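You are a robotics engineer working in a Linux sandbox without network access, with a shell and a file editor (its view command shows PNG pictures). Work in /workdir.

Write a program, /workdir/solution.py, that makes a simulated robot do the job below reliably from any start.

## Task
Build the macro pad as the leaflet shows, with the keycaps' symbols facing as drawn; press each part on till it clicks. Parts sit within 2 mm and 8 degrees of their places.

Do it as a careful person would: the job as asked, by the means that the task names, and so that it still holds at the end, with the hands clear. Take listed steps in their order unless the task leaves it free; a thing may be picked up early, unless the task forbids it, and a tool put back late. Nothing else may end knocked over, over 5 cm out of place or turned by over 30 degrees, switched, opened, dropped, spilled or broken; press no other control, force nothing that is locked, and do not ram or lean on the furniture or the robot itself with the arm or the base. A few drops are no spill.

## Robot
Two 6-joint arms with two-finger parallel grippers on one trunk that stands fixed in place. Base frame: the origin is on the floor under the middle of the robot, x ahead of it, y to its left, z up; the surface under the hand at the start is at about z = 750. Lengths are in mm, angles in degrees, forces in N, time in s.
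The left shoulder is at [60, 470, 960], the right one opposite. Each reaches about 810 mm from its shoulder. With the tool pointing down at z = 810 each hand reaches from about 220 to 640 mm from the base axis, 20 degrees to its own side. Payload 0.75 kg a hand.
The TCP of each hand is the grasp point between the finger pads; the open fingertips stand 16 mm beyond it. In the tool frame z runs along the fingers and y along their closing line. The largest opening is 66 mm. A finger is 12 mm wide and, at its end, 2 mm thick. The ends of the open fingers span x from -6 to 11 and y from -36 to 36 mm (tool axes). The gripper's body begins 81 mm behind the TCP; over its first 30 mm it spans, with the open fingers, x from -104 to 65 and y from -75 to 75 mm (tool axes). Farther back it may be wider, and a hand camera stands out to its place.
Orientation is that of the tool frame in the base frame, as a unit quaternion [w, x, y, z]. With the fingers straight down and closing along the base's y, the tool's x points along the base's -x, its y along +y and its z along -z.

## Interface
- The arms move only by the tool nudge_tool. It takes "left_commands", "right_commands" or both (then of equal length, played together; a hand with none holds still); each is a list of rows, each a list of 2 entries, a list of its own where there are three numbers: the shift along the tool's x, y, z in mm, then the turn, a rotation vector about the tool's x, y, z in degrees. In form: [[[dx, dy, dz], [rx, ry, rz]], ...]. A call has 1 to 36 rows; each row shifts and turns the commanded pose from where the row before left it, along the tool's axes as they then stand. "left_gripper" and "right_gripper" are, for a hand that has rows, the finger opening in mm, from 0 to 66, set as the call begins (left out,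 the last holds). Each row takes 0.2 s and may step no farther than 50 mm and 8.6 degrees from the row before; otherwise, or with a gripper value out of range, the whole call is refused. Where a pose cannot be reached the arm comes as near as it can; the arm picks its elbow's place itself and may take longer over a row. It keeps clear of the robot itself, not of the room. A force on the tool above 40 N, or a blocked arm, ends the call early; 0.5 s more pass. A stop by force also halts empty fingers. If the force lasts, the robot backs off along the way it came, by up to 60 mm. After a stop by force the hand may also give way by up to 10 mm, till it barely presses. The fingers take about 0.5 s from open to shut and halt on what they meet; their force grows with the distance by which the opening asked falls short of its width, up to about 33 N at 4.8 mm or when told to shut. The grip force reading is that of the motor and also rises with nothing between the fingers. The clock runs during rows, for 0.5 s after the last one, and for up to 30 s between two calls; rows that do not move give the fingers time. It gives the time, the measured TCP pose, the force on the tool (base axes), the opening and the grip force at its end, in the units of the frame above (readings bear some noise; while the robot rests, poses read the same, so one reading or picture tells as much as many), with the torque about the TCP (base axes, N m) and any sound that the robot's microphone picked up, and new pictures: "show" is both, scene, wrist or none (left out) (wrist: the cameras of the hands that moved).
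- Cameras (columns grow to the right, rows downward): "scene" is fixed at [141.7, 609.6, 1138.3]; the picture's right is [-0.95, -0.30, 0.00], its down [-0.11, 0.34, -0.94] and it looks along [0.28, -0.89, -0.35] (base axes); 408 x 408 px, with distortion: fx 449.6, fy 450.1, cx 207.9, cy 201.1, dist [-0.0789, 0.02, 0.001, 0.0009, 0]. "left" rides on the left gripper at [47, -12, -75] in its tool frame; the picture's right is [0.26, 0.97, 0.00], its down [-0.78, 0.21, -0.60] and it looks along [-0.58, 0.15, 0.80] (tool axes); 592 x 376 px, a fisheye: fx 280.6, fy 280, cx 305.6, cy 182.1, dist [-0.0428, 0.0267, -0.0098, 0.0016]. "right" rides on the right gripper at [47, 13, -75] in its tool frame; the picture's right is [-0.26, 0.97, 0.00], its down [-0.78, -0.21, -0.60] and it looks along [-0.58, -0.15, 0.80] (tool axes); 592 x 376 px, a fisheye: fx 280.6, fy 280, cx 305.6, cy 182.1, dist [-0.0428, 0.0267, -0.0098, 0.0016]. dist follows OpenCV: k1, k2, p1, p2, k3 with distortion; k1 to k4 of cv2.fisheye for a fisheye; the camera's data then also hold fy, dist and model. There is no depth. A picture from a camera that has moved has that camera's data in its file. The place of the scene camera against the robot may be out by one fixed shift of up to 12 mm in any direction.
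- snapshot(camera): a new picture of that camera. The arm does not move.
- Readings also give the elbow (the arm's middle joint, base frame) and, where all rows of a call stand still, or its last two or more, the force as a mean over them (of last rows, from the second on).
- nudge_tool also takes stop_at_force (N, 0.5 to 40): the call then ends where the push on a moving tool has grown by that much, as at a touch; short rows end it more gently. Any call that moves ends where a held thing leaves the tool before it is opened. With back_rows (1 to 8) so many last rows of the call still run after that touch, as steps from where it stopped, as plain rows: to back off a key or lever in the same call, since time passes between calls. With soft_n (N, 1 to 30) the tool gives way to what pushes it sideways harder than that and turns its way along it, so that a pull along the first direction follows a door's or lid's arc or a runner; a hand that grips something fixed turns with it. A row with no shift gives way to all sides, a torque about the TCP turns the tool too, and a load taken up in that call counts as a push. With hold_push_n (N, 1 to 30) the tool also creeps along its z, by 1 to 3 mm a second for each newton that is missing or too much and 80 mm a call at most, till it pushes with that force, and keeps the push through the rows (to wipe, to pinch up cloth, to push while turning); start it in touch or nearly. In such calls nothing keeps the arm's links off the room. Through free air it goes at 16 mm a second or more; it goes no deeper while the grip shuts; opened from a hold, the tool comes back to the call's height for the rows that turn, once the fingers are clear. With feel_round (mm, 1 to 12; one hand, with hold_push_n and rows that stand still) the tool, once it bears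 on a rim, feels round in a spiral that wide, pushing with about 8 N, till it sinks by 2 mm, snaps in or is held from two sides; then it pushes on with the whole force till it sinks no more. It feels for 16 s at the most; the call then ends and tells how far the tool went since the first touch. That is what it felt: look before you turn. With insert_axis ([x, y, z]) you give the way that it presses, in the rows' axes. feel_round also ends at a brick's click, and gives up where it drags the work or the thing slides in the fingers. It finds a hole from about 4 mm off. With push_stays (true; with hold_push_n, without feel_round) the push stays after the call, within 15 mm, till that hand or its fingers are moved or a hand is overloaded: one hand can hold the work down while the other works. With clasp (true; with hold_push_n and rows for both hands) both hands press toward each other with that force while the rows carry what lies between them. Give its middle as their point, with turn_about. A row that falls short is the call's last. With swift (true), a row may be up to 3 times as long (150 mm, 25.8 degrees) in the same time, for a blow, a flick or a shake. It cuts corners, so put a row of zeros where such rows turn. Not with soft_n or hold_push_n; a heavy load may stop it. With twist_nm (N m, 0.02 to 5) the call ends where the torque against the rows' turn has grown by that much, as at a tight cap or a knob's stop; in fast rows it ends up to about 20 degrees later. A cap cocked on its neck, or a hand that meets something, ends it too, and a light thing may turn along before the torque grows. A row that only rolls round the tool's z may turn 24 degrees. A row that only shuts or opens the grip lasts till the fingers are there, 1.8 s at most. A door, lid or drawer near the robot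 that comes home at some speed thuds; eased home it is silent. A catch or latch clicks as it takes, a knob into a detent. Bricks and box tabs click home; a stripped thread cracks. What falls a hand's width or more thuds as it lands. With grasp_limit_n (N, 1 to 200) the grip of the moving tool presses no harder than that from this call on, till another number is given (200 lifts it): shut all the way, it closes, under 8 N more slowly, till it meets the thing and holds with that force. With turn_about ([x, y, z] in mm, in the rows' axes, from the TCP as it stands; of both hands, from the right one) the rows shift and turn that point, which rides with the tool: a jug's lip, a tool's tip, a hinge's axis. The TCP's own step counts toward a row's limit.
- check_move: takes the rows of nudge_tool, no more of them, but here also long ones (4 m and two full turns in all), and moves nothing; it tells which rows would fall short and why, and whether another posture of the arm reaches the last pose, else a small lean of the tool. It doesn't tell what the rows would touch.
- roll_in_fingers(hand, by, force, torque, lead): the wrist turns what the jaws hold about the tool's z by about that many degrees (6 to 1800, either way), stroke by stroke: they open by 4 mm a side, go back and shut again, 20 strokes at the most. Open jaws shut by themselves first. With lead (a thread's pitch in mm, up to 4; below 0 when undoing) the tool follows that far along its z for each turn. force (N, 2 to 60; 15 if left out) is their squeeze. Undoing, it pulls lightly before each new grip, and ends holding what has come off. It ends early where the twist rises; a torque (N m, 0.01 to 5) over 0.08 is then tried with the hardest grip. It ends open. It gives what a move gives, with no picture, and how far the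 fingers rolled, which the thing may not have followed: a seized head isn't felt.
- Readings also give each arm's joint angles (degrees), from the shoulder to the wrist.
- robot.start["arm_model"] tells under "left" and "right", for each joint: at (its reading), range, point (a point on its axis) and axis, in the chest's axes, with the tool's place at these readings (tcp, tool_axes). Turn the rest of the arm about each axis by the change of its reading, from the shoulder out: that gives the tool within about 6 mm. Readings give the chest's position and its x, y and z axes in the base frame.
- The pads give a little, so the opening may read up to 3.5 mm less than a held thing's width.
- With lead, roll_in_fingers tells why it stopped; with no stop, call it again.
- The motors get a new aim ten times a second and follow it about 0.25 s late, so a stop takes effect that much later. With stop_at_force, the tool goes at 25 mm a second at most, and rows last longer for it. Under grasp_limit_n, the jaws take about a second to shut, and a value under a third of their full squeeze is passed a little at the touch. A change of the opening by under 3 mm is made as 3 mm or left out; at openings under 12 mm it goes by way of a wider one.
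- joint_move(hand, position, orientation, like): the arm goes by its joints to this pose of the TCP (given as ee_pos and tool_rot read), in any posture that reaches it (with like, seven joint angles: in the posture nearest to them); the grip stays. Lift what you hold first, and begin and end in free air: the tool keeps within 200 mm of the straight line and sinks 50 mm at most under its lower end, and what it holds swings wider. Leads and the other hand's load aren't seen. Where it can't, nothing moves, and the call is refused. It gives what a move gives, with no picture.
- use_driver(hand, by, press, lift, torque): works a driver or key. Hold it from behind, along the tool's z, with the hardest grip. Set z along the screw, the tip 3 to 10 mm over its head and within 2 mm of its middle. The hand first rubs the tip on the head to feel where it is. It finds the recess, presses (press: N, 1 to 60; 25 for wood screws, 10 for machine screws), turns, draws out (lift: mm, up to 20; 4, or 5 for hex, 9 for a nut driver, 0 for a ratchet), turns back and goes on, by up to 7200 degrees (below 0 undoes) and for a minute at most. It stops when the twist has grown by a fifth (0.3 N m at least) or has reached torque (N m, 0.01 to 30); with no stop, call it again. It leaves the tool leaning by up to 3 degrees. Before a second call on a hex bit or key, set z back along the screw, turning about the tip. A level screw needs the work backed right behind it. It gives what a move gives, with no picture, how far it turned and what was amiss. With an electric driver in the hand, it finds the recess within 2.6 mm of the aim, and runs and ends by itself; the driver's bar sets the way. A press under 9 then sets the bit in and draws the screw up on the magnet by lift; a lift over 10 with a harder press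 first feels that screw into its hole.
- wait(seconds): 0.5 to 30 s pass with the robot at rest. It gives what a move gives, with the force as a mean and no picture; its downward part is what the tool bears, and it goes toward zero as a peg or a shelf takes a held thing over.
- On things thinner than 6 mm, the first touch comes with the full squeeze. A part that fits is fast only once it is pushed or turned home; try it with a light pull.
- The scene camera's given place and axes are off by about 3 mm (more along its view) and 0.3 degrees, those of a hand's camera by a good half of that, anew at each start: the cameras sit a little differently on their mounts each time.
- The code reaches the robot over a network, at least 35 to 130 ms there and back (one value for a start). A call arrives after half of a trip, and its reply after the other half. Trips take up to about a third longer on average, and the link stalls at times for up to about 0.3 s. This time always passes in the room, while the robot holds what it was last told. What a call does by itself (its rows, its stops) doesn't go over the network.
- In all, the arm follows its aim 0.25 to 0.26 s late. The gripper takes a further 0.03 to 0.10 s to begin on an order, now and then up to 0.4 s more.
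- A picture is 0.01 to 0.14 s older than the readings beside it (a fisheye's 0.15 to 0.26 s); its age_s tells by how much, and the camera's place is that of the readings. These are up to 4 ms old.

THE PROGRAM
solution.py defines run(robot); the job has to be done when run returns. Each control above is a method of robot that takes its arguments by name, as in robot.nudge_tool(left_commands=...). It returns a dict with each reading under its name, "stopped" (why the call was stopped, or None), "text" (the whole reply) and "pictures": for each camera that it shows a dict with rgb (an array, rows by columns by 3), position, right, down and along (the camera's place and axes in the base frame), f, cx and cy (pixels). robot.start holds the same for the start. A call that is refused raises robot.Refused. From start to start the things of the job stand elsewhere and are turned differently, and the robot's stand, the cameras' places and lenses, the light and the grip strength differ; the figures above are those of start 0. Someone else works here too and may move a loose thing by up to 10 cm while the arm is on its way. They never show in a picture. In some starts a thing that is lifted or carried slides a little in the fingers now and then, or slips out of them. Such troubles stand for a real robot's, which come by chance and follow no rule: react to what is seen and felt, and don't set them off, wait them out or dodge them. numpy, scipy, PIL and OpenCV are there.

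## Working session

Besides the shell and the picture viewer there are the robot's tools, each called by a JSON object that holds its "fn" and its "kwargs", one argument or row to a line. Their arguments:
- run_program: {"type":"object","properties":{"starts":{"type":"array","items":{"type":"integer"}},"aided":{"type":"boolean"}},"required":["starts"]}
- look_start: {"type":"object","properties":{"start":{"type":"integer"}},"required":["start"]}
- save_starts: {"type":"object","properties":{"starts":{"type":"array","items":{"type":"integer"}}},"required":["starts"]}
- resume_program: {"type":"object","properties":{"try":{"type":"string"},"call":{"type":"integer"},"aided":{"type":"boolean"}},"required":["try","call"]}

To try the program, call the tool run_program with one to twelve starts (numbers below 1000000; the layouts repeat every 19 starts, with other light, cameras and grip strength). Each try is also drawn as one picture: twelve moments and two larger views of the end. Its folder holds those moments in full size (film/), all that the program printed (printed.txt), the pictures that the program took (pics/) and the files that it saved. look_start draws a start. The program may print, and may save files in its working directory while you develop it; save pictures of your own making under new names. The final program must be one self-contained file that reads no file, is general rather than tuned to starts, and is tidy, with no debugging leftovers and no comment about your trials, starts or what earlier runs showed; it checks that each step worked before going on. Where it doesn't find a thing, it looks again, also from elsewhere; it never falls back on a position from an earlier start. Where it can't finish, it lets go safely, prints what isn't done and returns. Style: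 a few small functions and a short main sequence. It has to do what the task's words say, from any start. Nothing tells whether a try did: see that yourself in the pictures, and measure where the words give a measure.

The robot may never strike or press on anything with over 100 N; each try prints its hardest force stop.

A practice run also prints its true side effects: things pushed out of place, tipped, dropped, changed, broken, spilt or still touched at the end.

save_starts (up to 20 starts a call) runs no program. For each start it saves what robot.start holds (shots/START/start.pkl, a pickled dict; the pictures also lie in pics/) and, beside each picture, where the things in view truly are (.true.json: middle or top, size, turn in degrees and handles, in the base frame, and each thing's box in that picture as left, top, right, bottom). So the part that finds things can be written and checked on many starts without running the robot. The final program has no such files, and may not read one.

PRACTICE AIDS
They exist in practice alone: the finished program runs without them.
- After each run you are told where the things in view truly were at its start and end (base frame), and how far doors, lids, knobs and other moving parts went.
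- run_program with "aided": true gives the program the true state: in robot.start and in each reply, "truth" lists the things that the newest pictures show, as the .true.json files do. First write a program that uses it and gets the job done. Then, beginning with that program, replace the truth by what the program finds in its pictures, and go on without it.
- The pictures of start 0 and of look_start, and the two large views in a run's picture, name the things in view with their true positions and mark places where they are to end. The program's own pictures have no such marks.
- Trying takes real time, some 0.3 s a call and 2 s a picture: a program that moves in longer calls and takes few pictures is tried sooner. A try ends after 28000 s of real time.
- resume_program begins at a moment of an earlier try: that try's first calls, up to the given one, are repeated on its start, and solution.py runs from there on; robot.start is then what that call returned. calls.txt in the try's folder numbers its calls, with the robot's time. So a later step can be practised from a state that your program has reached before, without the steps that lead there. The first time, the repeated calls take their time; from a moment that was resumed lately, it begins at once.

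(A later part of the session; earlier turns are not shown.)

```bash
cd /workdir && wc -l main.py dev.py && sed -n 1,420p main.py
```

```text
 1430 main.py
   95 dev.py
 1525 total
"""Builds the macro pad: switches, keycaps, display and knobs, in the leaflet's order.

Everything is found with the hand cameras, first by colour and then by fitting its edges.
The same edge fit tells how far a hand truly is from its reading. Poses are 4 x 4 matrices in
the base frame; lengths are in mm and angles in degrees.
"""
import itertools
from dataclasses import dataclass

import cv2
import numpy as np
from numpy.linalg import inv, norm
from scipy.spatial import ConvexHull
from scipy.spatial.transform import Rotation


class Trouble(Exception):
    """A step did not work."""


# ---------------------------------------------------------------------------------- geometry

UP = np.array([0., 0, 1])
DOWN = np.diag([-1., 1, -1])


def rot(vector):
    return cv2.Rodrigues(np.radians(np.asarray(vector, float)))[0]


def pose(place=(0, 0, 0), axes=np.eye(3)):
    M = np.eye(4)
    M[:3, :3], M[:3, 3] = axes, place
    return M


def twist(six):
    return pose(six[:3], rot(six[3:]))


def apply(M, points):
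    return np.asarray(points, float) @ M[:3, :3].T + M[:3, 3]


def shifted(M, by):
    return pose(M[:3, 3] + by, M[:3, :3])


def gap(A, B=np.eye(4)):
    """The shift and the turn that take pose B to pose A."""
    turn = Rotation.from_matrix(A[:3, :3] @ B[:3, :3].T).as_rotvec(degrees=True)
    return np.r_[A[:3, 3] - B[:3, 3], turn]


def distance(A, B):
    return norm(gap(A, B) * [1, 1, 1, 2, 2, 2])


def nudged(M, six):
    return pose(M[:3, 3] + six[:3], rot(six[3:]) @ M[:3, :3])


def yaw_of(M):
    return np.degrees(np.arctan2(M[1, 0], M[0, 0]))


def tilt_of(M):
    return np.degrees(np.arccos(np.clip(M[2, 2], -1, 1)))


def upright(place, yaw):
    return pose(place, rot(yaw * UP))


def wrapped(angle, period=360):
    return (angle + period / 2) % period - period / 2


def box(length, width, z, corner=0., at=(0, 0)):
    """The outline of a level rectangle, with rounded corners if asked."""
    points = []
    for k, signs in enumerate([(1, 1), (-1, 1), (-1, -1), (1, -1)]):
        centre = at + np.multiply(signs, [length / 2 - corner, width / 2 - corner])
        for t in np.radians(90 * k + np.linspace(0, 90, 4 if corner else 1)):
            points.append([*(centre + corner * np.array([np.cos(t), np.sin(t)])), z])
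    return np.array(points)


def circle(diameter, z, count=24):
    t = np.arange(count) * 2 * np.pi / count
    return np.c_[diameter / 2 * np.cos(t), diameter / 2 * np.sin(t), np.full(count, z)]


def prism(outline, height):
    return np.vstack([outline, outline + height * UP])


def sides(*outlines):
    return [pair for o in outlines for pair in zip(o, np.roll(o, -1, 0))]


# ------------------------------------------------------------------------------------ models

class Shape:
    """A convex body with some sharp lines on it."""

    def __init__(self, solid, lines=(), silhouette=True):
        self.solid, self.silhouette = np.vstack(solid), silhouette
        self.lines = np.reshape(lines, (-1, 2, 3))
        hull = ConvexHull(self.solid)
        self.planes, self.area = np.unique(hull.equations.round(4), axis=0), hull.area
        self.middle, self.size = (self.solid.max(0) + self.solid.min(0)) / 2, np.ptp(self.solid, axis=0)
        self.radius = norm(self.solid - self.middle, axis=1).max()

    def edges(self, eye):
        """The segments that show as edges from the eye."""
        if not self.silhouette:
            return self.lines
        rays, ahead = self.solid - eye, self.middle - eye
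        across = np.cross(ahead, [1, .1, .01])
        flat = np.c_[rays @ across, rays @ np.cross(ahead, across) / norm(ahead)]
        flat *= 1000 / (rays @ ahead)[:, None]
        rim = cv2.convexHull(flat.astype(np.float32), returnPoints=False).ravel()
        return np.vstack([self.lines[~self.hides(eye, self.lines.mean(1), -.3)], sides(self.solid[rim])])

    def hides(self, eye, points, margin):
        outside = self.planes[:, :3] @ eye + self.planes[:, 3] - margin
        slope = (points - eye) @ self.planes[:, :3].T
        crossing = -outside / np.where(np.abs(slope) < 1e-9, 1e-9, slope)
        enter = np.where(slope < 0, crossing, 0).max(1).clip(0)
        return enter < np.where(slope >= 0, crossing, 1).min(1).clip(None, 1)


@dataclass(eq=False)
class Kind:
    """How a thing looks and, for a part, how it is held and fitted. Its origin is at its foot."""
    name: str
    shape: Shape
    colour: tuple = ()      # hue, saturation and brightness, against the grey mat
    patches: tuple = ()     # where it has that colour
    contrast: float = .1    # how much they stand out at the least
    yaws: tuple = (0,)      # the turns to try in a search
    symmetry: float = 90    # the turn after which it is the same again; 0 if it is round
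    rest: float = 0         # height of the foot over the mat while it lies ready
    grip: float = 0         # height of the fingertips over the foot
    width: float = 0        # the opening that holds it
    top: float = 0          # its height
    seat: float = 0         # height of the foot over the pad's top when it is home
    hover: float = 0        # height over that from which it is pressed on
    pieces: tuple = ()      # its bodies and flat marks from the foot up, each with its colour
    tilts: tuple = ()       # how it may come to lie after a fall, turned about its y; the least first

    @property
    def corners(self):
        return np.vstack([points for points, _ in self.pieces])


@dataclass(eq=False)
class Thing:
    kind: Kind
    at: np.ndarray
    margin: float = .7

    @property
    def place(self):
        return self.at[:3, 3]

    @property
    def middle(self):
        return apply(self.at, self.kind.shape.middle)

    def aside(self, places):
        """How far these places lie outside its outline."""
        shape = self.kind.shape
        return (np.abs(apply(inv(self.at), places) - shape.middle) - shape.size / 2)[..., :2].max(-1)

    def clearance(self, points):
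        points = apply(inv(self.at), points)
        return np.min([np.maximum(p.min(0) - points, points - p.max(0)).max(1) for p, _ in self.kind.pieces], axis=0)


def moved(things, move):
    return [Thing(t.kind, move @ t.at) for t in things]


def carry(things, move):
    for thing in things:
        thing.at = move @ thing.at


WHITE, BLACK, CREAM, RED = (30, .02, 2.1), (30, .05, .45), (38, .2, 1.6), (5, .68, 1.2)
GOLD, SILVER = (39, .68, 1.5), (28, .03, 1.9)


def keycap(name, colour, ink, symmetry, *symbol):
    solid = [box(17.8, 17.8, 0, 2.2), box(17.2, 17.2, 4.8, 2.2), box(14.5, 14.5, 11.7, 2.2)]
    marks = [np.c_[np.array(s)[:, :2], np.full(len(s), 11.7)] for s in symbol]
    underside = [box(15, 15, 0), circle(7, 0, 12)]
    pieces = [(np.vstack(solid), (*colour[:2], .8 * colour[2]))] + [(mark, ink) for mark in marks]
    return Kind(name + ' keycap', Shape(solid, sides(*marks, *underside)), colour, [box(16, 16, 9)],
                yaws=(0, 30, -30), symmetry=symmetry, grip=2.5, width=16.8, top=11.7, seat=6, hover=7,
                pieces=pieces, tilts=(0, 103, 180))


def arrows(way):
    return [[(3.7, way * y), (-3.7, way * y), (0, way * (y - 4.17))] for y in (4.17, 0)]


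def knob(name, colour, metal, diameter):
    foot, top, hole = circle(diameter, 0, 32), circle(diameter, 15.7, 32), circle(6.5, 0, 16)
    return Kind(name + ' knob', Shape([foot, top], sides(top, hole)), colour, [top],
                symmetry=0, grip=4, width=diameter - .4, top=15.7, seat=2.2, hover=14,
                pieces=[(hole, BLACK), (np.vstack([foot, top]), metal)], tilts=(0, 90, 180))


PAD_HEIGHT = 17.8
HOLES = [(x, 23.5 + 19.05 * (k - 1.5)) for x in (6, -37) for k in range(4)]
SLOT = (42, 23.5)
SHAFTS = [(22, -47), (-29, -47)]
RAIL_Y, RAIL_WIDTH = 244, 12
RAILS = [box(230, RAIL_WIDTH, 13.5, at=(0, y)) for y in (RAIL_Y, -RAIL_Y)]
PLUS = [p for x, y in [(1, 1), (-1, 1), (-1, -1), (1, -1)]
        for p in [(3.5 * x, .84 * y), (.84 * x, .84 * y), (.84 * x, 3.5 * y)][::x * y]]

BOARD = Kind('board', Shape([box(230, 500, -2), box(230, 500, -8)],
                            sides(*RAILS) + sides(box(230, 470, -2))[1::2], False),
             (33, .45, 1.8), RAILS, .04, range(-30, 31, 5),
             pieces=[(prism(box(230, 500, 0), -8), None)] + [(prism(rail, -13.5), None) for rail in RAILS])
PAD = Kind('pad', Shape([box(114, 150, -1.5, 5.7), box(114, 150, -15, 5.7)],
                        sides(box(114, 150, 0, 5.7), box(3.8, 13.1, 0, at=SLOT),
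                              *[box(14.45, 14.45, 0, at=h) for h in HOLES]), False),
           (223, .38, .75), [box(114, 150, 0)], .1, range(-40, 41, 10), rest=PAD_HEIGHT,
           pieces=[(prism(box(114, 150, 0), -PAD_HEIGHT), None)] + [(prism(box(8, 8, 0, at=s), 14), None) for s in SHAFTS])
HOUSING = np.vstack([box(12.6, 12.6, 3.3), box(15.4, 15.4, 7.9), box(15.4, 15.4, 9.3), box(11.75, 11.75, 14.6)])
SWITCH = Kind('switch', Shape([HOUSING], sides(box(6.4, 6.4, 14.6))),
              (5, .68, 1.5), [box(6.4, 6.4, 15)], yaws=(0, 30, -30),
              rest=1, grip=10.4, width=13.2, top=18, seat=-7.9, hover=7.5,
              pieces=[(prism(circle(3.6, 0), 3.3), CREAM), (HOUSING, CREAM),
                      (box(6.4, 6.4, 14.6), RED), (prism(circle(4, 14.6), 3.4), RED)],
              tilts=(32, 0, 60, 73, 105, 118, 138, 180))
KEYCAPS = [  # in the order of HOLES: the back row, then the front row, each from the right
    keycap('green', (114, .54, 1.2), WHITE, 360, [(3.3, 2.64), (-3.3, 2.64), (0, -4.23)]),
    keycap('yellow', (45, .74, 2.2), (43, .58, .6), 180, *[box(6.1, 1.84, 0, at=(0, y)) for y in (1.75, -1.75)]),
    keycap('orange', (23, .77, 2.1), WHITE, 90, box(6.06, 6.06, 0)),
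    keycap('red', (2, .75, 1.6), WHITE, 90, circle(6.64, 0, 16)),
    keycap('white', (29, .1, 2.2), BLACK, 90, PLUS),
    keycap('purple', (276, .51, 1.4), WHITE, 180, box(2.15, 7.54, 0)),
    keycap('blue', (227, .58, 1.6), WHITE, 360, *arrows(1)),
    keycap('teal', (173, .58, 1.4), WHITE, 360, *arrows(-1))]
CASE = prism(box(15.8, 46, 6.3), 10)
DISPLAY = Kind('display', Shape([CASE], sides(box(11.6, 39.8, 16.3), box(16, 46, 16.3))),
               (218, .08, .45), [box(14.8, 45, 16.3)], yaws=range(-90, 90, 15),
               symmetry=180, grip=10, width=16.1, top=16.3, seat=-6.3, hover=9,
               pieces=[(prism(box(2.5, 11, 0), 6.3), GOLD), (CASE, BLACK)], tilts=(0, 40, 90, 180))
KNOBS = [knob('small', (39, .68, 1.9), GOLD, 19.2), knob('large', (28, .04, 2.3), SILVER, 29.2)]
STEPS = ([(SWITCH, hole) for hole in HOLES[3::-1] + HOLES[:3:-1]] + list(zip(KEYCAPS, HOLES))
         + [(DISPLAY, SLOT)] + list(zip(KNOBS, SHAFTS)))

# A shut finger in the tool frame: its blade, its knuckle, and the edges that the camera sees.
TIP = np.array([-1.35, 0, 16.3])
BLADE = np.array([TIP, [8, 0, 16.4], [-1.35, 3, 16.3], [8, 3, 16.6],
                  [-27, 7, -56], [-27, 30, -56], [19, 5, -38], [19.3, 25.5, -38]])
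KNUCKLE = np.array([[x, y, z] for y in (4.5, 40) for x, z in
                    [(-27, -80), (-27, -56), (19, -36), (28, -42), (33, -54), (30, -80)]])
FINGER_LINES = np.array([[[-24.93, 6.41, -49.7], [-1.35, -.1, 16.3]], [[-1.35, -.1, 16.3], [8, 0, 16.4]],
                         [[8.07, 3, 16.6], [18.1, 23.08, -32.3]]])
FINGERS = [(way, Kind('finger', Shape([body * [1, way, 1]]))) for way in (1, -1) for body in (BLADE, KNUCKLE)]
PALM = np.array([[x, y, -81] for x in np.linspace(-104, 65, 13) for y in (-75, -55, -38, -20, 0, 20, 38, 55, 75)
                 if abs(x) < 40 or abs(y) < 25])
WRIST = np.array([0, 0, -200])


def hand_points(opening):
    """Points on the outside of the fingers and the gripper's body."""
    blade = [BLADE[:4] + share * (BLADE[[4, 6, 5, 7]] - BLADE[:4]) for share in (0, .06, .12, .2, .3, .45, .7, 1)]
    finger = np.vstack(blade + [KNUCKLE]) + [0, opening / 2, 0]
    return np.vstack([finger, finger * [1, -1, 1], PALM, WRIST + [0, 0, -40]])


# ------------------------------------------------------------------------------------ vision

NEAR, WIDE = (8, 5, 3, 2), (24, 16, 10, 7, 5, 3, 2)     # how far edges are sought, round by round, px
LEVEL = (3, 3, .01, .01, .01, 6)                        # the freedom of a thing that lies level
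GOOD, FAIR, POOR = .8, .55, .3                          # shares of a model's edges that are found


def guesses(*offsets):
    """No offset, then each of these either way."""
    return [np.zeros(6)] + [way * np.array(o, float) for o in offsets for way in (1, -1)]


class View:
    """One picture of a hand camera, with the camera's pose and what the hand hides of it."""

    def __init__(self, picture, at, blockers=()):
        self.rgb, self.at, self.blockers = picture['rgb'].astype(np.float32) + 1, at, list(blockers)
        self.focal = np.array([picture['f'], picture['fy']])
        self.centre = np.array([picture['cx'], picture['cy']])
        self.bend = [*picture['dist'][::-1], 1]
        light, tint = np.sqrt(self.rgb + 3).mean(2, keepdims=True), np.log(self.rgb + 30)
        self.tones = cv2.GaussianBlur(16 * light + 250 * (tint - tint.mean(2, keepdims=True)), (0, 0), .7)

    def project(self, points):
        p = apply(inv(self.at), points)
        radius = np.hypot(p[..., :1], p[..., 1:2]) + 1e-9
        angle = np.arctan2(radius, p[..., 2:])
        return self.centre + self.focal * p[..., :2] * angle * np.polyval(self.bend, angle ** 2) / radius

    def shows(self, points, covers):
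        """Which points are in the picture and behind none of the covers."""
        uv, eye = self.project(points), self.at[:3, 3]
        shown = (uv > 4).all(1) & (uv < np.array(self.rgb.shape[1::-1]) - 5).all(1)
        shown &= norm(uv - self.centre, axis=1) < 270
        rays = (points - eye) / norm(points - eye, axis=1, keepdims=True)
        for cover in covers if shown.any() else ():
            shape = cover.kind.shape
            middle = apply(cover.at, shape.middle) - eye
            near = shown & (middle @ middle - (rays @ middle) ** 2 < (shape.radius + 2) ** 2)
            if near.any():
                into = inv(cover.at)
                shown[near] = ~shape.hides(apply(into, eye), apply(into, points[near]), cover.margin)
        return shown

    def samples(self, things, covers):
        """Points along the visible edges of the things, and the edges' directions there."""
        found = [np.zeros((0, 6))]
        for thing in things:
            edges = apply(thing.at, thing.kind.shape.edges(apply(inv(thing.at), self.at[:3, 3])))
            pixels = norm(np.diff(self.project(edges), axis=1)[:, 0], axis=1)
            counts = np.maximum(pixels // 2.5, pixels > 1.2).clip(0, 150).astype(int)
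            which = np.repeat(np.arange(len(edges)), counts)
            share = (np.arange(len(which)) - (counts.cumsum() - counts)[which] + .5) / counts[which]
            along = edges[which, 1] - edges[which, 0]
            points = edges[which, 0] + along * share[:, None]
            shown = self.shows(points, [t for t in things + covers if t is not thing])
            found.append(np.c_[points, along / norm(along, axis=1, keepdims=True)][shown])
        return np.hsplit(np.vstack(found), 2)

    def seek(self, uv, normals, reach):
        """How far along each normal the nearest clear edge lies, and how clear it is."""
        steps = np.arange(-reach - 1.5, reach + 1.6, .5)
        line = uv[:, None] + steps[:, None] * normals[:, None]
        aside = normals[:, None, ::-1] * [1, -1]
        profile = sum(cv2.remap(self.tones, (line + k * aside).astype(np.float32), None, cv2.INTER_LINEAR)
                      for k in (-1, 0, 1)) / 3
        slope, steps = norm(profile[:, 2:] - profile[:, :-2], axis=2), steps[2:-2]
        peak = (slope[:, 1:-1] >= slope[:, :-2]) & (slope[:, 1:-1] > slope[:, 2:])
        score = peak * slope[:, 1:-1].clip(0, 25) ** .7 * np.exp(-.5 * (steps / (.6 * reach)) ** 2)
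        rows, best = np.arange(len(uv)), score.argmax(1)
        a, b, c = (slope[rows, best + k] for k in range(3))
        offset = steps[best] + np.clip(.25 * (a - c) / np.minimum(a - 2 * b + c, -1e-6), -.5, .5)
        return offset, (peak[rows, best] & (b > 3)) * np.minimum(b / 12, 1)

    def align(self, things, covers, frame, freedom, reaches=NEAR, start=np.zeros(6), least=20):
        """Moves the things as one onto their edges in the picture. Freedom is how far they may well be
        off, along and about the frame's axes. Gives the share of edges that match, and the move."""
        def move(x):
            return frame @ twist(x) @ inv(frame)

        def miss(x):
            return ((self.project(apply(move(x), points)) - uv) * normals).sum(1) - offset

        x, prior = start, np.diag(1 / np.square(freedom))
        for reach in reaches:
            points, along = self.samples(moved(things, move(x)), covers)
            if len(points) < least:
                return 0, np.eye(4)
            uv = self.project(points)
            normals = (self.project(points + .1 * along) - uv)[:, ::-1] * [1, -1]
            normals /= norm(normals, axis=1, keepdims=True) + 1e-9
            offset, clarity = self.seek(uv, normals, reach)
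            points = apply(inv(move(x)), points)
            rest = miss(x)
            J = np.transpose([(miss(x + .01 * e) - rest) / .01 for e in np.eye(6)])
            for _ in range(4):
                weight = clarity ** 2 / (1 + (4 * rest / reach) ** 2) / (.5 + reach / 5) ** 2
                step = -np.linalg.solve(J.T @ (J * weight[:, None]) + prior, J.T @ (weight * rest) + prior @ x)
                x, rest = x + step, rest + J @ step
        allowed = np.maximum(.7, 100 / norm(points - self.at[:3, 3], axis=1))
        return np.mean((np.abs(rest) < allowed) & (clarity > 0)), move(x)

    def fit(self, things, covers, frame, freedom, starts):
        """Aligns from one start after the other, and then from afar, till the match is good."""
        best = 0, np.eye(4)
        for reaches, start in [(NEAR, s) for s in starts] + [(WIDE, starts[0])]:
            result = self.align(things, covers, frame, freedom, reaches, start)
            best = result if result[0] > best[0] + .08 else best
            if best[0] > GOOD:
                break
        return best

    def grey(self, board=None, covers=(), near=None):
        """The colour of the mat, near a place if given; while that is not found, of the picture's middle tones."""
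        if board:
            points = apply(board.at, np.mgrid[-100:101:8, -230:231:8, 0:1].reshape(3, -1).T)
            points = points[self.shows(points, self.blockers + list(covers))]
            if near is not None:
                points = points[np.argsort(norm(points - near, axis=1))[:60]]
            if len(points) > 30:
                return np.median(self.rgb[tuple(self.project(points).round().astype(int).T[::-1])], axis=0)
        pixels = self.rgb[::4, ::4].reshape(-1, 3)
        low, high = np.percentile(pixels.sum(1), [55, 85])
        return np.median(pixels[(pixels.sum(1) >= low) & (pixels.sum(1) <= high)], axis=0)

    def colour_map(self, kind, centre, board, cell, half):
        """A level grid of places for the kind's foot, and how much its colour shows over each."""
        places = centre + cell * np.mgrid[-half:half, -half:half, 0:1].transpose(1, 2, 3, 0)[:, :, 0]
        uv = self.project(places + kind.patches[0][0, 2] * UP)
        flat = cv2.remap(self.rgb / self.grey(board), uv.astype(np.float32), None, cv2.INTER_LINEAR)
        return places, np.exp(-.5 * unlike(cv2.cvtColor(flat + 1e-3, cv2.COLOR_RGB2HSV), kind.colour, .45))

    def candidates(self, kind, floor, board=None, cell=1.5):
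        """Things of this kind wherever a patch of its colour and size stands out, the likeliest first."""
        z = floor + kind.rest
        centre = np.r_[self.at[:2, 3] + self.at[:2, 2] * (self.at[2, 3] - z) / 2, z]
        places, alike = self.colour_map(kind, centre, board, cell, 200)
        found = []
        for yaw in kind.yaws:
            score = stands_out(alike, kind, yaw, cell)
            peaks = (score == cv2.dilate(score, np.ones((9, 9)))) & (score > kind.contrast)
```

```bash
cd /workdir && sed -n 420,900p main.py
```

```text
            peaks = (score == cv2.dilate(score, np.ones((9, 9)))) & (score > kind.contrast)
            found += [(s, upright(p, yaw)) for s, p in zip(score[peaks], places[peaks])]
        return [Thing(kind, at) for _, at in sorted(found, key=lambda f: -f[0])]

    def colour_offset(self, part, board, cell=.5):
        """The shift, in the part's axes, to where its colour shows best close by."""
        places, alike = self.colour_map(part.kind, part.place, board, cell, 50)
        score = stands_out(alike, part.kind, yaw_of(part.at), cell)
        score[norm(places - part.place, axis=2) > 12] = -1
        return np.r_[apply(inv(part.at), places.reshape(-1, 3)[score.argmax()]), 0, 0, 0]

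    def best_of(self, group, places, covers, freedom, needed):
        """The pose of a large thing that matches best, if enough of it is in the picture."""
        best = needed, None
        for at in places:
            trial = moved(group, at @ inv(group[0].at))
            match, move = self.align(trial, self.blockers + covers, at, freedom, WIDE, least=130)
            best = (match, move @ at) if match > best[0] else best
        return best[1]


def unlike(hsv, colour, shading):
    """How far each pixel is from a colour whose brightness varies with the shading."""
    h, s, v = colour
    return ((wrapped(hsv[..., 0] - h) * s / 6) ** 2 + ((hsv[..., 1] - s) / .16) ** 2
            + (np.log(hsv[..., 2] / v) / shading) ** 2)


def stands_out(alike, kind, yaw, cell):
    """For each place, the mean over the kind's patches less the mean over a band around them."""
    outlines = [(p @ rot(yaw * UP).T)[:, 1::-1] / cell for p in kind.patches]
    half = int(np.abs(outlines).max()) + 6
    inside = np.zeros((2 * half + 1,) * 2, np.uint8)
    cv2.fillPoly(inside, [(o + half).round().astype(np.int32) for o in outlines], 1)
    band = cv2.dilate(inside, np.ones((9, 9))) - cv2.dilate(inside, np.ones((3, 3)))
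    return cv2.filter2D(alike, -1, inside / inside.sum() - band / band.sum(), borderType=cv2.BORDER_CONSTANT)


class Search:
    """Looks in one picture for a part that may lie anyhow, by where its colours show."""
    BORDER = 200

    def __init__(self, view, kind, near, board, pad, others):
        self.view, self.kind, self.covers = view, kind, view.blockers + [pad] + others
        self.colours = list(dict.fromkeys(colour for _, colour in sorted(kind.pieces, key=lambda p: -np.ptp(p[0]))))
        hsv = cv2.cvtColor(cv2.GaussianBlur(view.rgb, (0, 0), .5) / view.grey(board, [pad], near), cv2.COLOR_RGB2HSV)
        light = np.log(hsv[..., 2])
        ground = np.minimum((hsv[..., 1] / .07) ** 2 + (light / np.where(light > 0, .2, .45)) ** 2,
                            unlike(hsv, PAD.colour, .35)).clip(0, 4)
        body, mark = (ground - unlike(hsv, colour, .6).clip(0, 7) for colour in self.colours)
        body[(view.rgb.max(2) > 248) & (kind in KNOBS)] = 4     # glare
        self.gains = np.dstack([body, 1.5 * mark - .5 * body, -body.clip(0)]).astype(np.float32) / 4
        for thing in others:
            outline = view.project(apply(thing.at, thing.kind.shape.solid)).round().astype(np.int32)
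            cv2.fillConvexPoly(self.gains, cv2.convexHull(outline), (0, 0, 0))
        self.gains = np.pad(self.gains, [[self.BORDER]] * 2 + [[0]])

    def sketch(self, at, corner, size):
        """Where a part at this pose would show its body, its marks, and a band round both."""
        labels = np.zeros((size, size), np.uint8)
        facing = apply(inv(at), self.view.at[:3, 3])[2] > self.kind.top / 2
        for points, colour in self.kind.pieces[::1 if facing else -1]:
            outline = (16 * (self.view.project(apply(at, points)) - corner)).astype(np.int32)
            outline = cv2.convexHull(outline) if np.ptp(points[:, 2]) else outline
            cv2.fillPoly(labels, [outline], 1 + self.colours.index(colour), shift=4)
        band = cv2.dilate(labels.clip(0, 1), np.ones((7, 7))) - cv2.dilate(labels.clip(0, 1), np.ones((3, 3)))
        return np.dstack([labels == 1, labels == 2, band]).astype(np.float32)

    def slide(self, at, reach):
        """The best score of a part that is shifted over the board from this pose, and its pose there."""
        middle = apply(at, self.kind.shape.middle)
        uv, scale = self.view.project(middle), self.view.focal[0] / norm(middle - self.view.at[:3, 3])
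        half, play = int(scale * (self.kind.shape.radius + 2)) + 4, int(scale * reach)
        x, y = (uv.round() - half - play + self.BORDER).astype(int)
        size = 2 * (half + play) + 1
        window = self.gains[max(y, 0):y + size, max(x, 0):x + size]
        if window.shape[:2] != (size, size):
            return 0, at
        scores = cv2.matchTemplate(window, self.sketch(at, uv.round() - half, 2 * half + 1), cv2.TM_CCORR)
        _, score, _, best = cv2.minMaxLoc(scores)
        pixels = self.view.project(middle + np.eye(3)[:2]) - uv
        shift = np.linalg.solve(pixels.T, np.subtract(best, play))
        return score / (scale ** 2 * self.kind.shape.area / 4), shifted(at, np.r_[shift, 0])

    def locate(self, place, floors):
        """The part near this place, in the one of its resting poses that scores best, and that score."""
        turns = range(0, 360, 20)
        tries = [self.slide(resting(self.kind, rot(yaw * UP) @ rot([0, tilt, 0]), place, floor), 15)
                 for floor, tilt, yaw in itertools.product(floors, self.kind.tilts, turns)]
        found = []
        for _, at in sorted(tries, key=lambda t: -t[0])[:24]:
            part = Thing(self.kind, at)
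            match, move = self.view.align([part], self.covers, pose(part.middle), (3, 3, .7, 6, 6, 8))
            found.append(((2 * self.slide(move @ at, 0)[0] + match) / 3, Thing(self.kind, move @ at)))
        return max(found, key=lambda f: f[0])

    def spots(self, board, fitted, cell=2):
        """Places on and beside the board where a patch of the part's colours and size stands out."""
        grid = np.mgrid[-135:126:cell, -270:271:cell, 8:9].transpose(1, 2, 3, 0)[:, :, 0]
        places = apply(board.at, grid)
        uv = (self.view.project(places) + self.BORDER).astype(np.float32)
        alike = cv2.remap(self.gains[..., :2].max(2).clip(0), uv, None, cv2.INTER_LINEAR)
        alike *= self.view.shows(places.reshape(-1, 3), self.view.blockers).reshape(alike.shape)
        alike *= np.abs(np.abs(grid[..., 1]) - RAIL_Y) > RAIL_WIDTH / 2 + 2
        for thing in fitted:
            alike[thing.aside(places) < 0] /= 2
        size = np.median(self.kind.shape.size) / cell
        score = cv2.GaussianBlur(alike, (0, 0), size / 4) - cv2.GaussianBlur(alike, (0, 0), size)
        peaks = (score == cv2.dilate(score, np.ones((9, 9)))) & (score > .1)
        return list(zip(score[peaks], places[peaks]))


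def resting(kind, axes, place, floor):
    """The pose of a part with these axes that has its middle over the place and touches the floor."""
    return pose(np.r_[(place - axes @ kind.shape.middle)[:2], floor - (kind.corners @ axes[2]).min()], axes)


# ------------------------------------------------------------------------------------- hands

TABLE = 750                 # about
EASY, FARTHEST = 575, 588   # level distance from shoulder to wrist
ARM, SHOULDER_HEIGHT = 606, 960
GENTLE, FIRM = 15, 200      # limits of the grip, N
FEEL, PRESS = 22, 33        # pushes, N
CLEAR = 90                  # height of the TCP over the mat at which a hand may travel
PUT_TILTS = (36, 30, 20, 10, 0, -10, -20, -30, -40)     # of the tool that sets a part down


class Hand:
    """One arm. It knows the pose it was told (aim) and how far it truly is from its reading (error)."""

    def __init__(self, robot, side):
        self.robot, self.side, self.reply = robot, side, robot.start
        self.way = 1 if side == 'left' else -1
        self.shoulder = np.array([60, 470 * self.way])
        self.aim, self.error = self.read(), np.zeros(6)
        self.tracks = []                    # pairs of a true pose and its reading
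        self.mount, self.mount_match = None, 0
        self.load, self.hold = None, None   # the part that it holds, and its pose in the tool frame
        self.lean, self.clicked = None, False

    def reading(self, name):
        return self.reply[f'{self.side}_{name}']

    def read(self):
        return pose(self.reading('ee_pos'), Rotation.from_quat(np.roll(self.reading('tool_rot'), -1)).as_matrix())

    def true(self):
        return nudged(self.read(), self.error)

    def as_read(self, tool):
        return pose(tool[:3, 3] - self.error[:3], rot(self.error[3:]).T @ tool[:3, :3])

    def slant(self, tilt=30, swing=0):
        """Tool axes with the jaws across the key rows, the wrist out to its side and the camera upright."""
        return rot(self.way * swing * UP) @ rot([-self.way * tilt, 0, 0]) @ rot(self.way * 90 * UP) @ DOWN

    def outward(self):
        way = self.read()[:2, 3] - self.shoulder
        return np.r_[way / norm(way), 0]

    def leans(self, kind):
        """The tool's axes, against the pad, with which it may fit a part of this kind."""
        return [self.slant()] if kind.symmetry else [self.slant(32, swing) for swing in (0, 20)]

    def stretch(self, tool, shifts=0):
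        return norm(apply(tool, WRIST)[:2] + shifts - self.shoulder, axis=-1)

    def drawn_in(self, tool, limit):
        """This pose, moved toward the shoulder if the arm would stretch beyond the limit."""
        inward = np.r_[self.shoulder - apply(tool, WRIST)[:2], 0]
        return shifted(tool, inward * max(1 - limit / norm(inward), 0))

    def roll(self, tool):
        """The angle of the arm's last joint in this pose, counted about the upward direction."""
        reach = apply(tool, WRIST) - [*self.shoulder, SHOULDER_HEIGHT]
        slope = np.tan(np.arccos(min(norm(reach) / ARM, 1)))
        hinge = np.cross(reach - slope * norm(reach) * UP, tool[:3, 2])
        return -np.degrees(np.arctan2(hinge @ tool[:3, 0], hinge @ tool[:3, 1]))

    def effort(self, tool):
        """A cost that grows steeply toward the ends of the arm's reach."""
        stretch = self.stretch(tool)
        return stretch / 10 + 5 * max(stretch - EASY + 5, 0) + 5 * max(abs(self.roll(tool)) - 155, 0)

    def reaches(self, tools, floor):
        """Whether the arm can travel to each of these poses in turn and go down to it."""
        aim, way = self.aim, [nudged(self.aim, self.error)]
        for tool in tools:
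            way += self.route(way[-1], tool, floor) + [tool]
        rows = self.rows([self.drawn_in(self.as_read(tool), ARM - 9) for tool in way])
        self.aim = aim
        return 'short' not in self.robot.check_move(**{self.side + '_commands': rows})['text']

    def rows(self, aims):
        """The rows that lead through these aims, rounded as the robot rounds them."""
        rows = []
        for aim in aims:
            step = gap(inv(self.aim) @ aim)
            step = np.r_[step[:3].round(1), step[3:].round(2) * (norm(step[3:]) > .05)]
            rows.append([step[:3].tolist(), step[3:].tolist()])
            self.aim = self.aim @ twist(step)
        return rows

    def path(self, goals, stride):
        aims = [self.aim]
        for goal in goals:
            start, way = aims[-1], gap(goal, aims[-1])
            way[3:] *= norm(way[3:]) > .8   # a small turn shakes the wrist more than it helps
            count = int(np.ceil(max(norm(way[:3]) / stride, norm(way[3:]) / 7, 1)))
            aims += [nudged(start, way * (k + 1) / count) for k in range(count)]
        return aims[1:]

    def go(self, *tools, stride=30, opening=None):
        aims = [self.drawn_in(aim, ARM - 9) for aim in self.path(map(self.as_read, tools), stride)]
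        self.follow(aims + aims[-1:], opening)

    def follow(self, aims, opening=None):
        for k in range(0, len(aims), 36):
            play({self: aims[k:k + 36]}, opening)

    def shift(self, by, stride=4):
        self.follow(self.path([shifted(self.aim, by)], stride))

    def grip(self, opening, force=FIRM):
        play({self: [self.aim] * 3}, opening, grasp_limit_n=force)

    def beside(self, by):
        """The aim that lies this far from where the arm has got to."""
        return pose(self.read()[:3, 3] + by, self.aim[:3, :3])

    def relax(self):
        """Ends a push, after which the aim is not known, by aiming at where the arm is."""
        self.aim = self.read()
        self.take(self.robot.joint_move(hand=self.side, position=self.reading('ee_pos'),
                                        orientation=self.reading('tool_rot'), like=self.reading('joint angles')))

    def take(self, reply):
        self.reply = reply
        self.clicked |= 'snap' in reply['text']
        if reply['stopped']:
            self.aim = self.read()

    def rise(self, to):
        """Takes up the slack of the joints and goes straight up till the TCP is truly about that high."""
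        short = to - self.true()[2, 3]
        if short > 6:
            taut = self.beside(2.5 * self.outward() + 4.5 * UP)
            self.follow(self.path([taut, shifted(taut, 6 * UP), shifted(taut, short * UP)], 8))

    def route(self, start, end, floor):
        """A way over everything on the board to a pose above the end. A large turn is made with
        the tool upright, and the way round that the last joint allows."""
        start, end = (shifted(M, max(floor + CLEAR - M[2, 3], 0) * UP) for M in (start, end))
        rolls = np.linspace(self.roll(start), self.roll(end), 4)
        if norm(gap(end, start)[3:]) < 50 and np.ptp(rolls) < 120:
            return [start, end]
        x, y, z = (start + end)[:3, 3] / 2
        middle = self.drawn_in(pose([max(x, 340), y, z], DOWN), EASY)
        return [start] + [middle @ upright(0, self.roll(middle) - roll) for roll in rolls] + [end]

    def travel(self, tool, floor, opening=None):
        self.rise(floor + CLEAR - 10)
        if self.tracks:
            end = self.route(tool, tool, floor)[-1]
            self.error = gap(*min(self.tracks, key=lambda track: distance(track[0], end)))
        self.go(*self.route(nudged(self.aim, self.error), tool, floor), opening=opening)

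    def park(self, floor):
        tool = pose([330, 340 * self.way, floor + 190], self.slant())
        if norm(gap(self.true(), tool)[:3]) > 50:
            self.travel(tool, floor)

    def within(self, miss, tolerance):
        """Whether a miss is small enough across the jaws, along them and in height."""
        across = self.aim[:3, 1]
        return (np.abs(miss @ np.transpose([across, np.cross(across, UP), UP])) < tolerance).all()

    def settle(self, point, goal, tolerance):
        """Brings a point of the tool to the goal in small steps, against the joints' friction.
        Where it bears on something just before, it takes that for the goal's height."""
        before = None
        for _ in range(22):
            over = max(apply(self.true(), point)[2] - goal[2], 0)
            if (self.read() - self.aim)[2, 3] > 11 + over / 3:
                if over > 8:
                    raise Trouble('something is in the way of the hand')
                self.error[2] -= over + 1
                self.shift(2 * self.outward() + 3 * UP)
            miss = goal - apply(self.true(), point)
            if self.within(miss, tolerance):
                break
            if miss[2] < -2.5 or norm(miss[:2]) > 4:
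                step, before = miss * [.7, .7, .6], None
            else:
                change = 0 if before is None else miss - before
                step, before = np.clip(.5 * miss + .7 * change, -.6, .6), miss
            self.shift(step)

    def feel_in(self):
        """Goes down with what it holds, feels round with it till it sinks in, and pushes it on."""
        self.grip(0)
        down = (-UP @ self.aim[:3, :3]).tolist()
        if not play({self: [self.aim] * 3}, hold_push_n=FEEL, feel_round=3, insert_axis=down)['stopped']:
            self.relax()

    def press(self):
        """Pushes down harder and harder till something clicks. The soft arm would push outward too,
        so it aims inward and gives way to the force from the side."""
        for _ in range(14):
            force = np.array(self.reading('contact_force'))
            if self.clicked or force[2] > PRESS:
                break
            step = force * [.2, .2, 0] - 6 * (UP + .4 * self.outward())
            play({self: self.path([shifted(self.aim, step)], 4)}, stop_at_force=float(min(PRESS + 4 - force[2], 40)))
        self.relax()

    def photograph(self):
        picture = play({self: [self.aim]}, show='wrist')['pictures'][self.side]
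        if self.mount_match < .9 and not self.load and self.reading('opening') > 20:
            self.calibrate(picture)
        tool, half = self.true(), self.reading('opening') / 2
        blockers = [Thing(finger, tool @ pose([0, way * half, 0]), .5) for way, finger in FINGERS]
        if self.load:
            blockers.append(Thing(self.load.kind, tool @ self.hold, 1.5))
        return View(picture, tool @ self.mount, blockers)

    def calibrate(self, picture):
        """Finds where the camera sits on the hand from where it sees the fingers."""
        axes = Rotation.from_matrix(np.transpose([picture[k] for k in ('right', 'down', 'along')]))
        given = inv(self.read()) @ pose(picture['position'], axes.as_matrix())
        lines = FINGER_LINES + [0, self.reading('opening') / 2, 0]
        lines = np.vstack([lines, lines * [1, -1, 1]])
        jaws = Thing(Kind('jaws', Shape(lines, lines, False)), np.eye(4))
        match, move = View(picture, given).align([jaws], [], pose(given[:3, 3]), [1.5] * 3 + [.12] * 3, WIDE)
        if match >= self.mount_match:
            self.mount, self.mount_match = inv(move) @ given, match

    def correct(self, view, move):
        """Takes into account that the hand and its view are truly off by this move."""
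        true = move @ self.true()
        self.error = gap(true, self.read())
        self.tracks = [t for t in self.tracks if distance(t[0], true) > 25] + [(true, self.read())]
        carry([view] + view.blockers, move)

    def check_hold(self, view):
        """Measures how the part lies between the fingers, and gives how well that matches."""
        kind, tool = self.load.kind, self.true()
        part = Thing(kind, tool @ self.hold)
        pinch = pose(apply(part.at, kind.grip * UP), upright(0, yaw_of(part.at))[:3, :3])
        match, move = view.fit([part], view.blockers[:len(FINGERS)], pinch, (.4, 1.5, .4, 6, 4, 2),
                               guesses([0, 0, 0, 10, 0, 0], [0, 0, 0, 0, 10, 0], [0, 2.5, 0, 0, 0, 0], [0, 0, 4, 0, 0, 0]))
        if match > FAIR:
            self.hold = inv(tool) @ move @ part.at
        return match


def play(plans, opening=None, **options):
    """One call that takes each of these hands through its aims."""
    touching = 'hold_push_n' in options or 'stop_at_force' in options
    for hand, aims in plans.items():
        options[hand.side + '_commands'] = hand.rows(aims)
        if opening is not None:
            options[hand.side + '_gripper'] = float(opening)
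    reply = hand.robot.nudge_tool(**options)
    for hand in plans:
        hand.take(reply)
    if 'out of reach' in reply['text']:
        for hand in plans:
            hand.relax()
        if not touching:
            raise Trouble('a pose was out of reach')
    if reply['stopped'] and not touching:
        raise Trouble(f'a move was stopped ({reply["stopped"]})')
    return reply


# ---------------------------------------------------------------------------------- the kit

# Where a hand looks for the pad (x, y to its own side), and then, from the pad, for the rest.
PAD_VIEWS = [(400, 160), (450, 40), (340, 40), (450, 280), (300, 280)]
PART_VIEWS = [[(-10, 60), (-60, 160), (25, 160)], [(25, 220), (-60, 220), (-100, 40), (70, 60), (-20, 120)]]


class Kit:
    """Where the board, the pad and the parts are, and what is done."""

    def __init__(self, robot):
        self.hands = [Hand(robot, 'right'), Hand(robot, 'left')]
        self.pad, self.board = Thing(PAD, pose((TABLE + 8 + PAD_HEIGHT) * UP)), None
        self.loose, self.fitted, self.steps = [], [], list(STEPS)
        self.slid = np.zeros(3)     # how far the hands have moved the board
        self.stands = None          # the parts that lay ready on stands, in the pad's frame
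        self.known = []             # the loose parts that should still lie as they were measured
        self.tried = []             # the tool poses of earlier grasps

    @property
    def floor(self):
        return self.pad.place[2] - PAD_HEIGHT

    @property
    def built(self):
        return [self.pad] + self.fitted

    @property
    def things(self):
        return self.built + self.loose + ([self.board] if self.board else [])

    def seat(self, kind, spot):
        return self.pad.at @ pose([*spot, kind.seat])

    def needed(self):
        """The kinds of the parts that should still lie about."""
        kinds = [kind for kind, _ in self.steps]
        return kinds[1:] if any(hand.load for hand in self.hands) else kinds

    def missing(self):
        kinds = self.needed()
        for part in self.loose:
            kinds.remove(part.kind)
        return kinds

    def crowding(self, tool, opening, but=None):
        """By how much a hand in this pose would come too near to anything."""
        points = hand_points(opening)
        margin, points = 1.2 + norm(points - TIP, axis=1) / 35, apply(tool, points)
        x, _, z = apply(inv(self.board.at), points + self.slid).T
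        table, leaflet = z + 8, 125 + z / 2 - x
        room = np.min([table, leaflet] + [t.clearance(points) for t in self.things if t is not but], axis=0)
        return max((margin - room).max(), 0)

    def make_way(self, hand):
        for other in self.hands:
            if other is not hand:
                other.park(self.floor)

    def visit(self, hand, tool, opening=None):
        """Takes one hand to a pose over the board, with the other one out of its way."""
        self.make_way(hand)
        hand.travel(tool, self.floor, None if hand.load else opening)

    def look_from(self, hand, place):
        """A picture from this place, or from as near to it as the arm reaches."""
        self.visit(hand, hand.drawn_in(pose([max(place[0], 270), *place[1:]], hand.slant()), EASY), 55)
        return hand.photograph()

    def search(self, view, kind, near):
        others = [t for t in self.loose + self.fitted if t in self.loose or t.kind is kind]
        return Search(view, kind, near.middle, self.board, self.pad, [t for t in others if t is not near])

    def register(self, hand, view, things, turn, rise=3, wide=()):
        """Corrects the hand's pose by these things in its picture, if they match."""
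        frame = pose(apply(hand.true(), 30 * UP))
        match, move = view.fit(things, view.blockers, frame, [4, 4, rise] + [turn] * 3, guesses(*wide))
        if match > FAIR:
            hand.correct(view, inv(move))
        return match > FAIR

    def orient(self, hand):
        """A picture by which a hand in a new posture finds where it truly is."""
        view = hand.photograph()
        self.register(hand, view, self.built + self.loose, 1.5, wide=6 * np.eye(6)[:2])
        return view

    def measure(self, view, group):
        """The match and the move that bring a group of things onto the picture."""
        first = group[0]
        covers = view.blockers + [t for t in self.things if t not in group]
        ray = first.middle - view.at[:3, 3]
        rise = 1 if first.kind in (PAD, SWITCH) else .01
        if first.kind in KNOBS or first in self.loose and norm(ray[:2]) > -ray[2] / 2:
            rise = 4
        if tilt_of(first.at) > 15:
            at = self.search(view, first.kind, first).slide(first.at, 10)[1]
            starts = [gap(at, first.at), np.zeros(6)]
            return view.fit(group, covers, pose(first.middle), (3, 3, rise, 2, 2, 4), starts)
        starts = guesses(*3 * np.eye(6)[:2])
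        if first.kind in [SWITCH] + KEYCAPS + KNOBS:
            starts = [view.colour_offset(first, self.board)]
        return view.fit(group, covers, first.at, (3, 3, rise, .01, .01, 6), starts)
```

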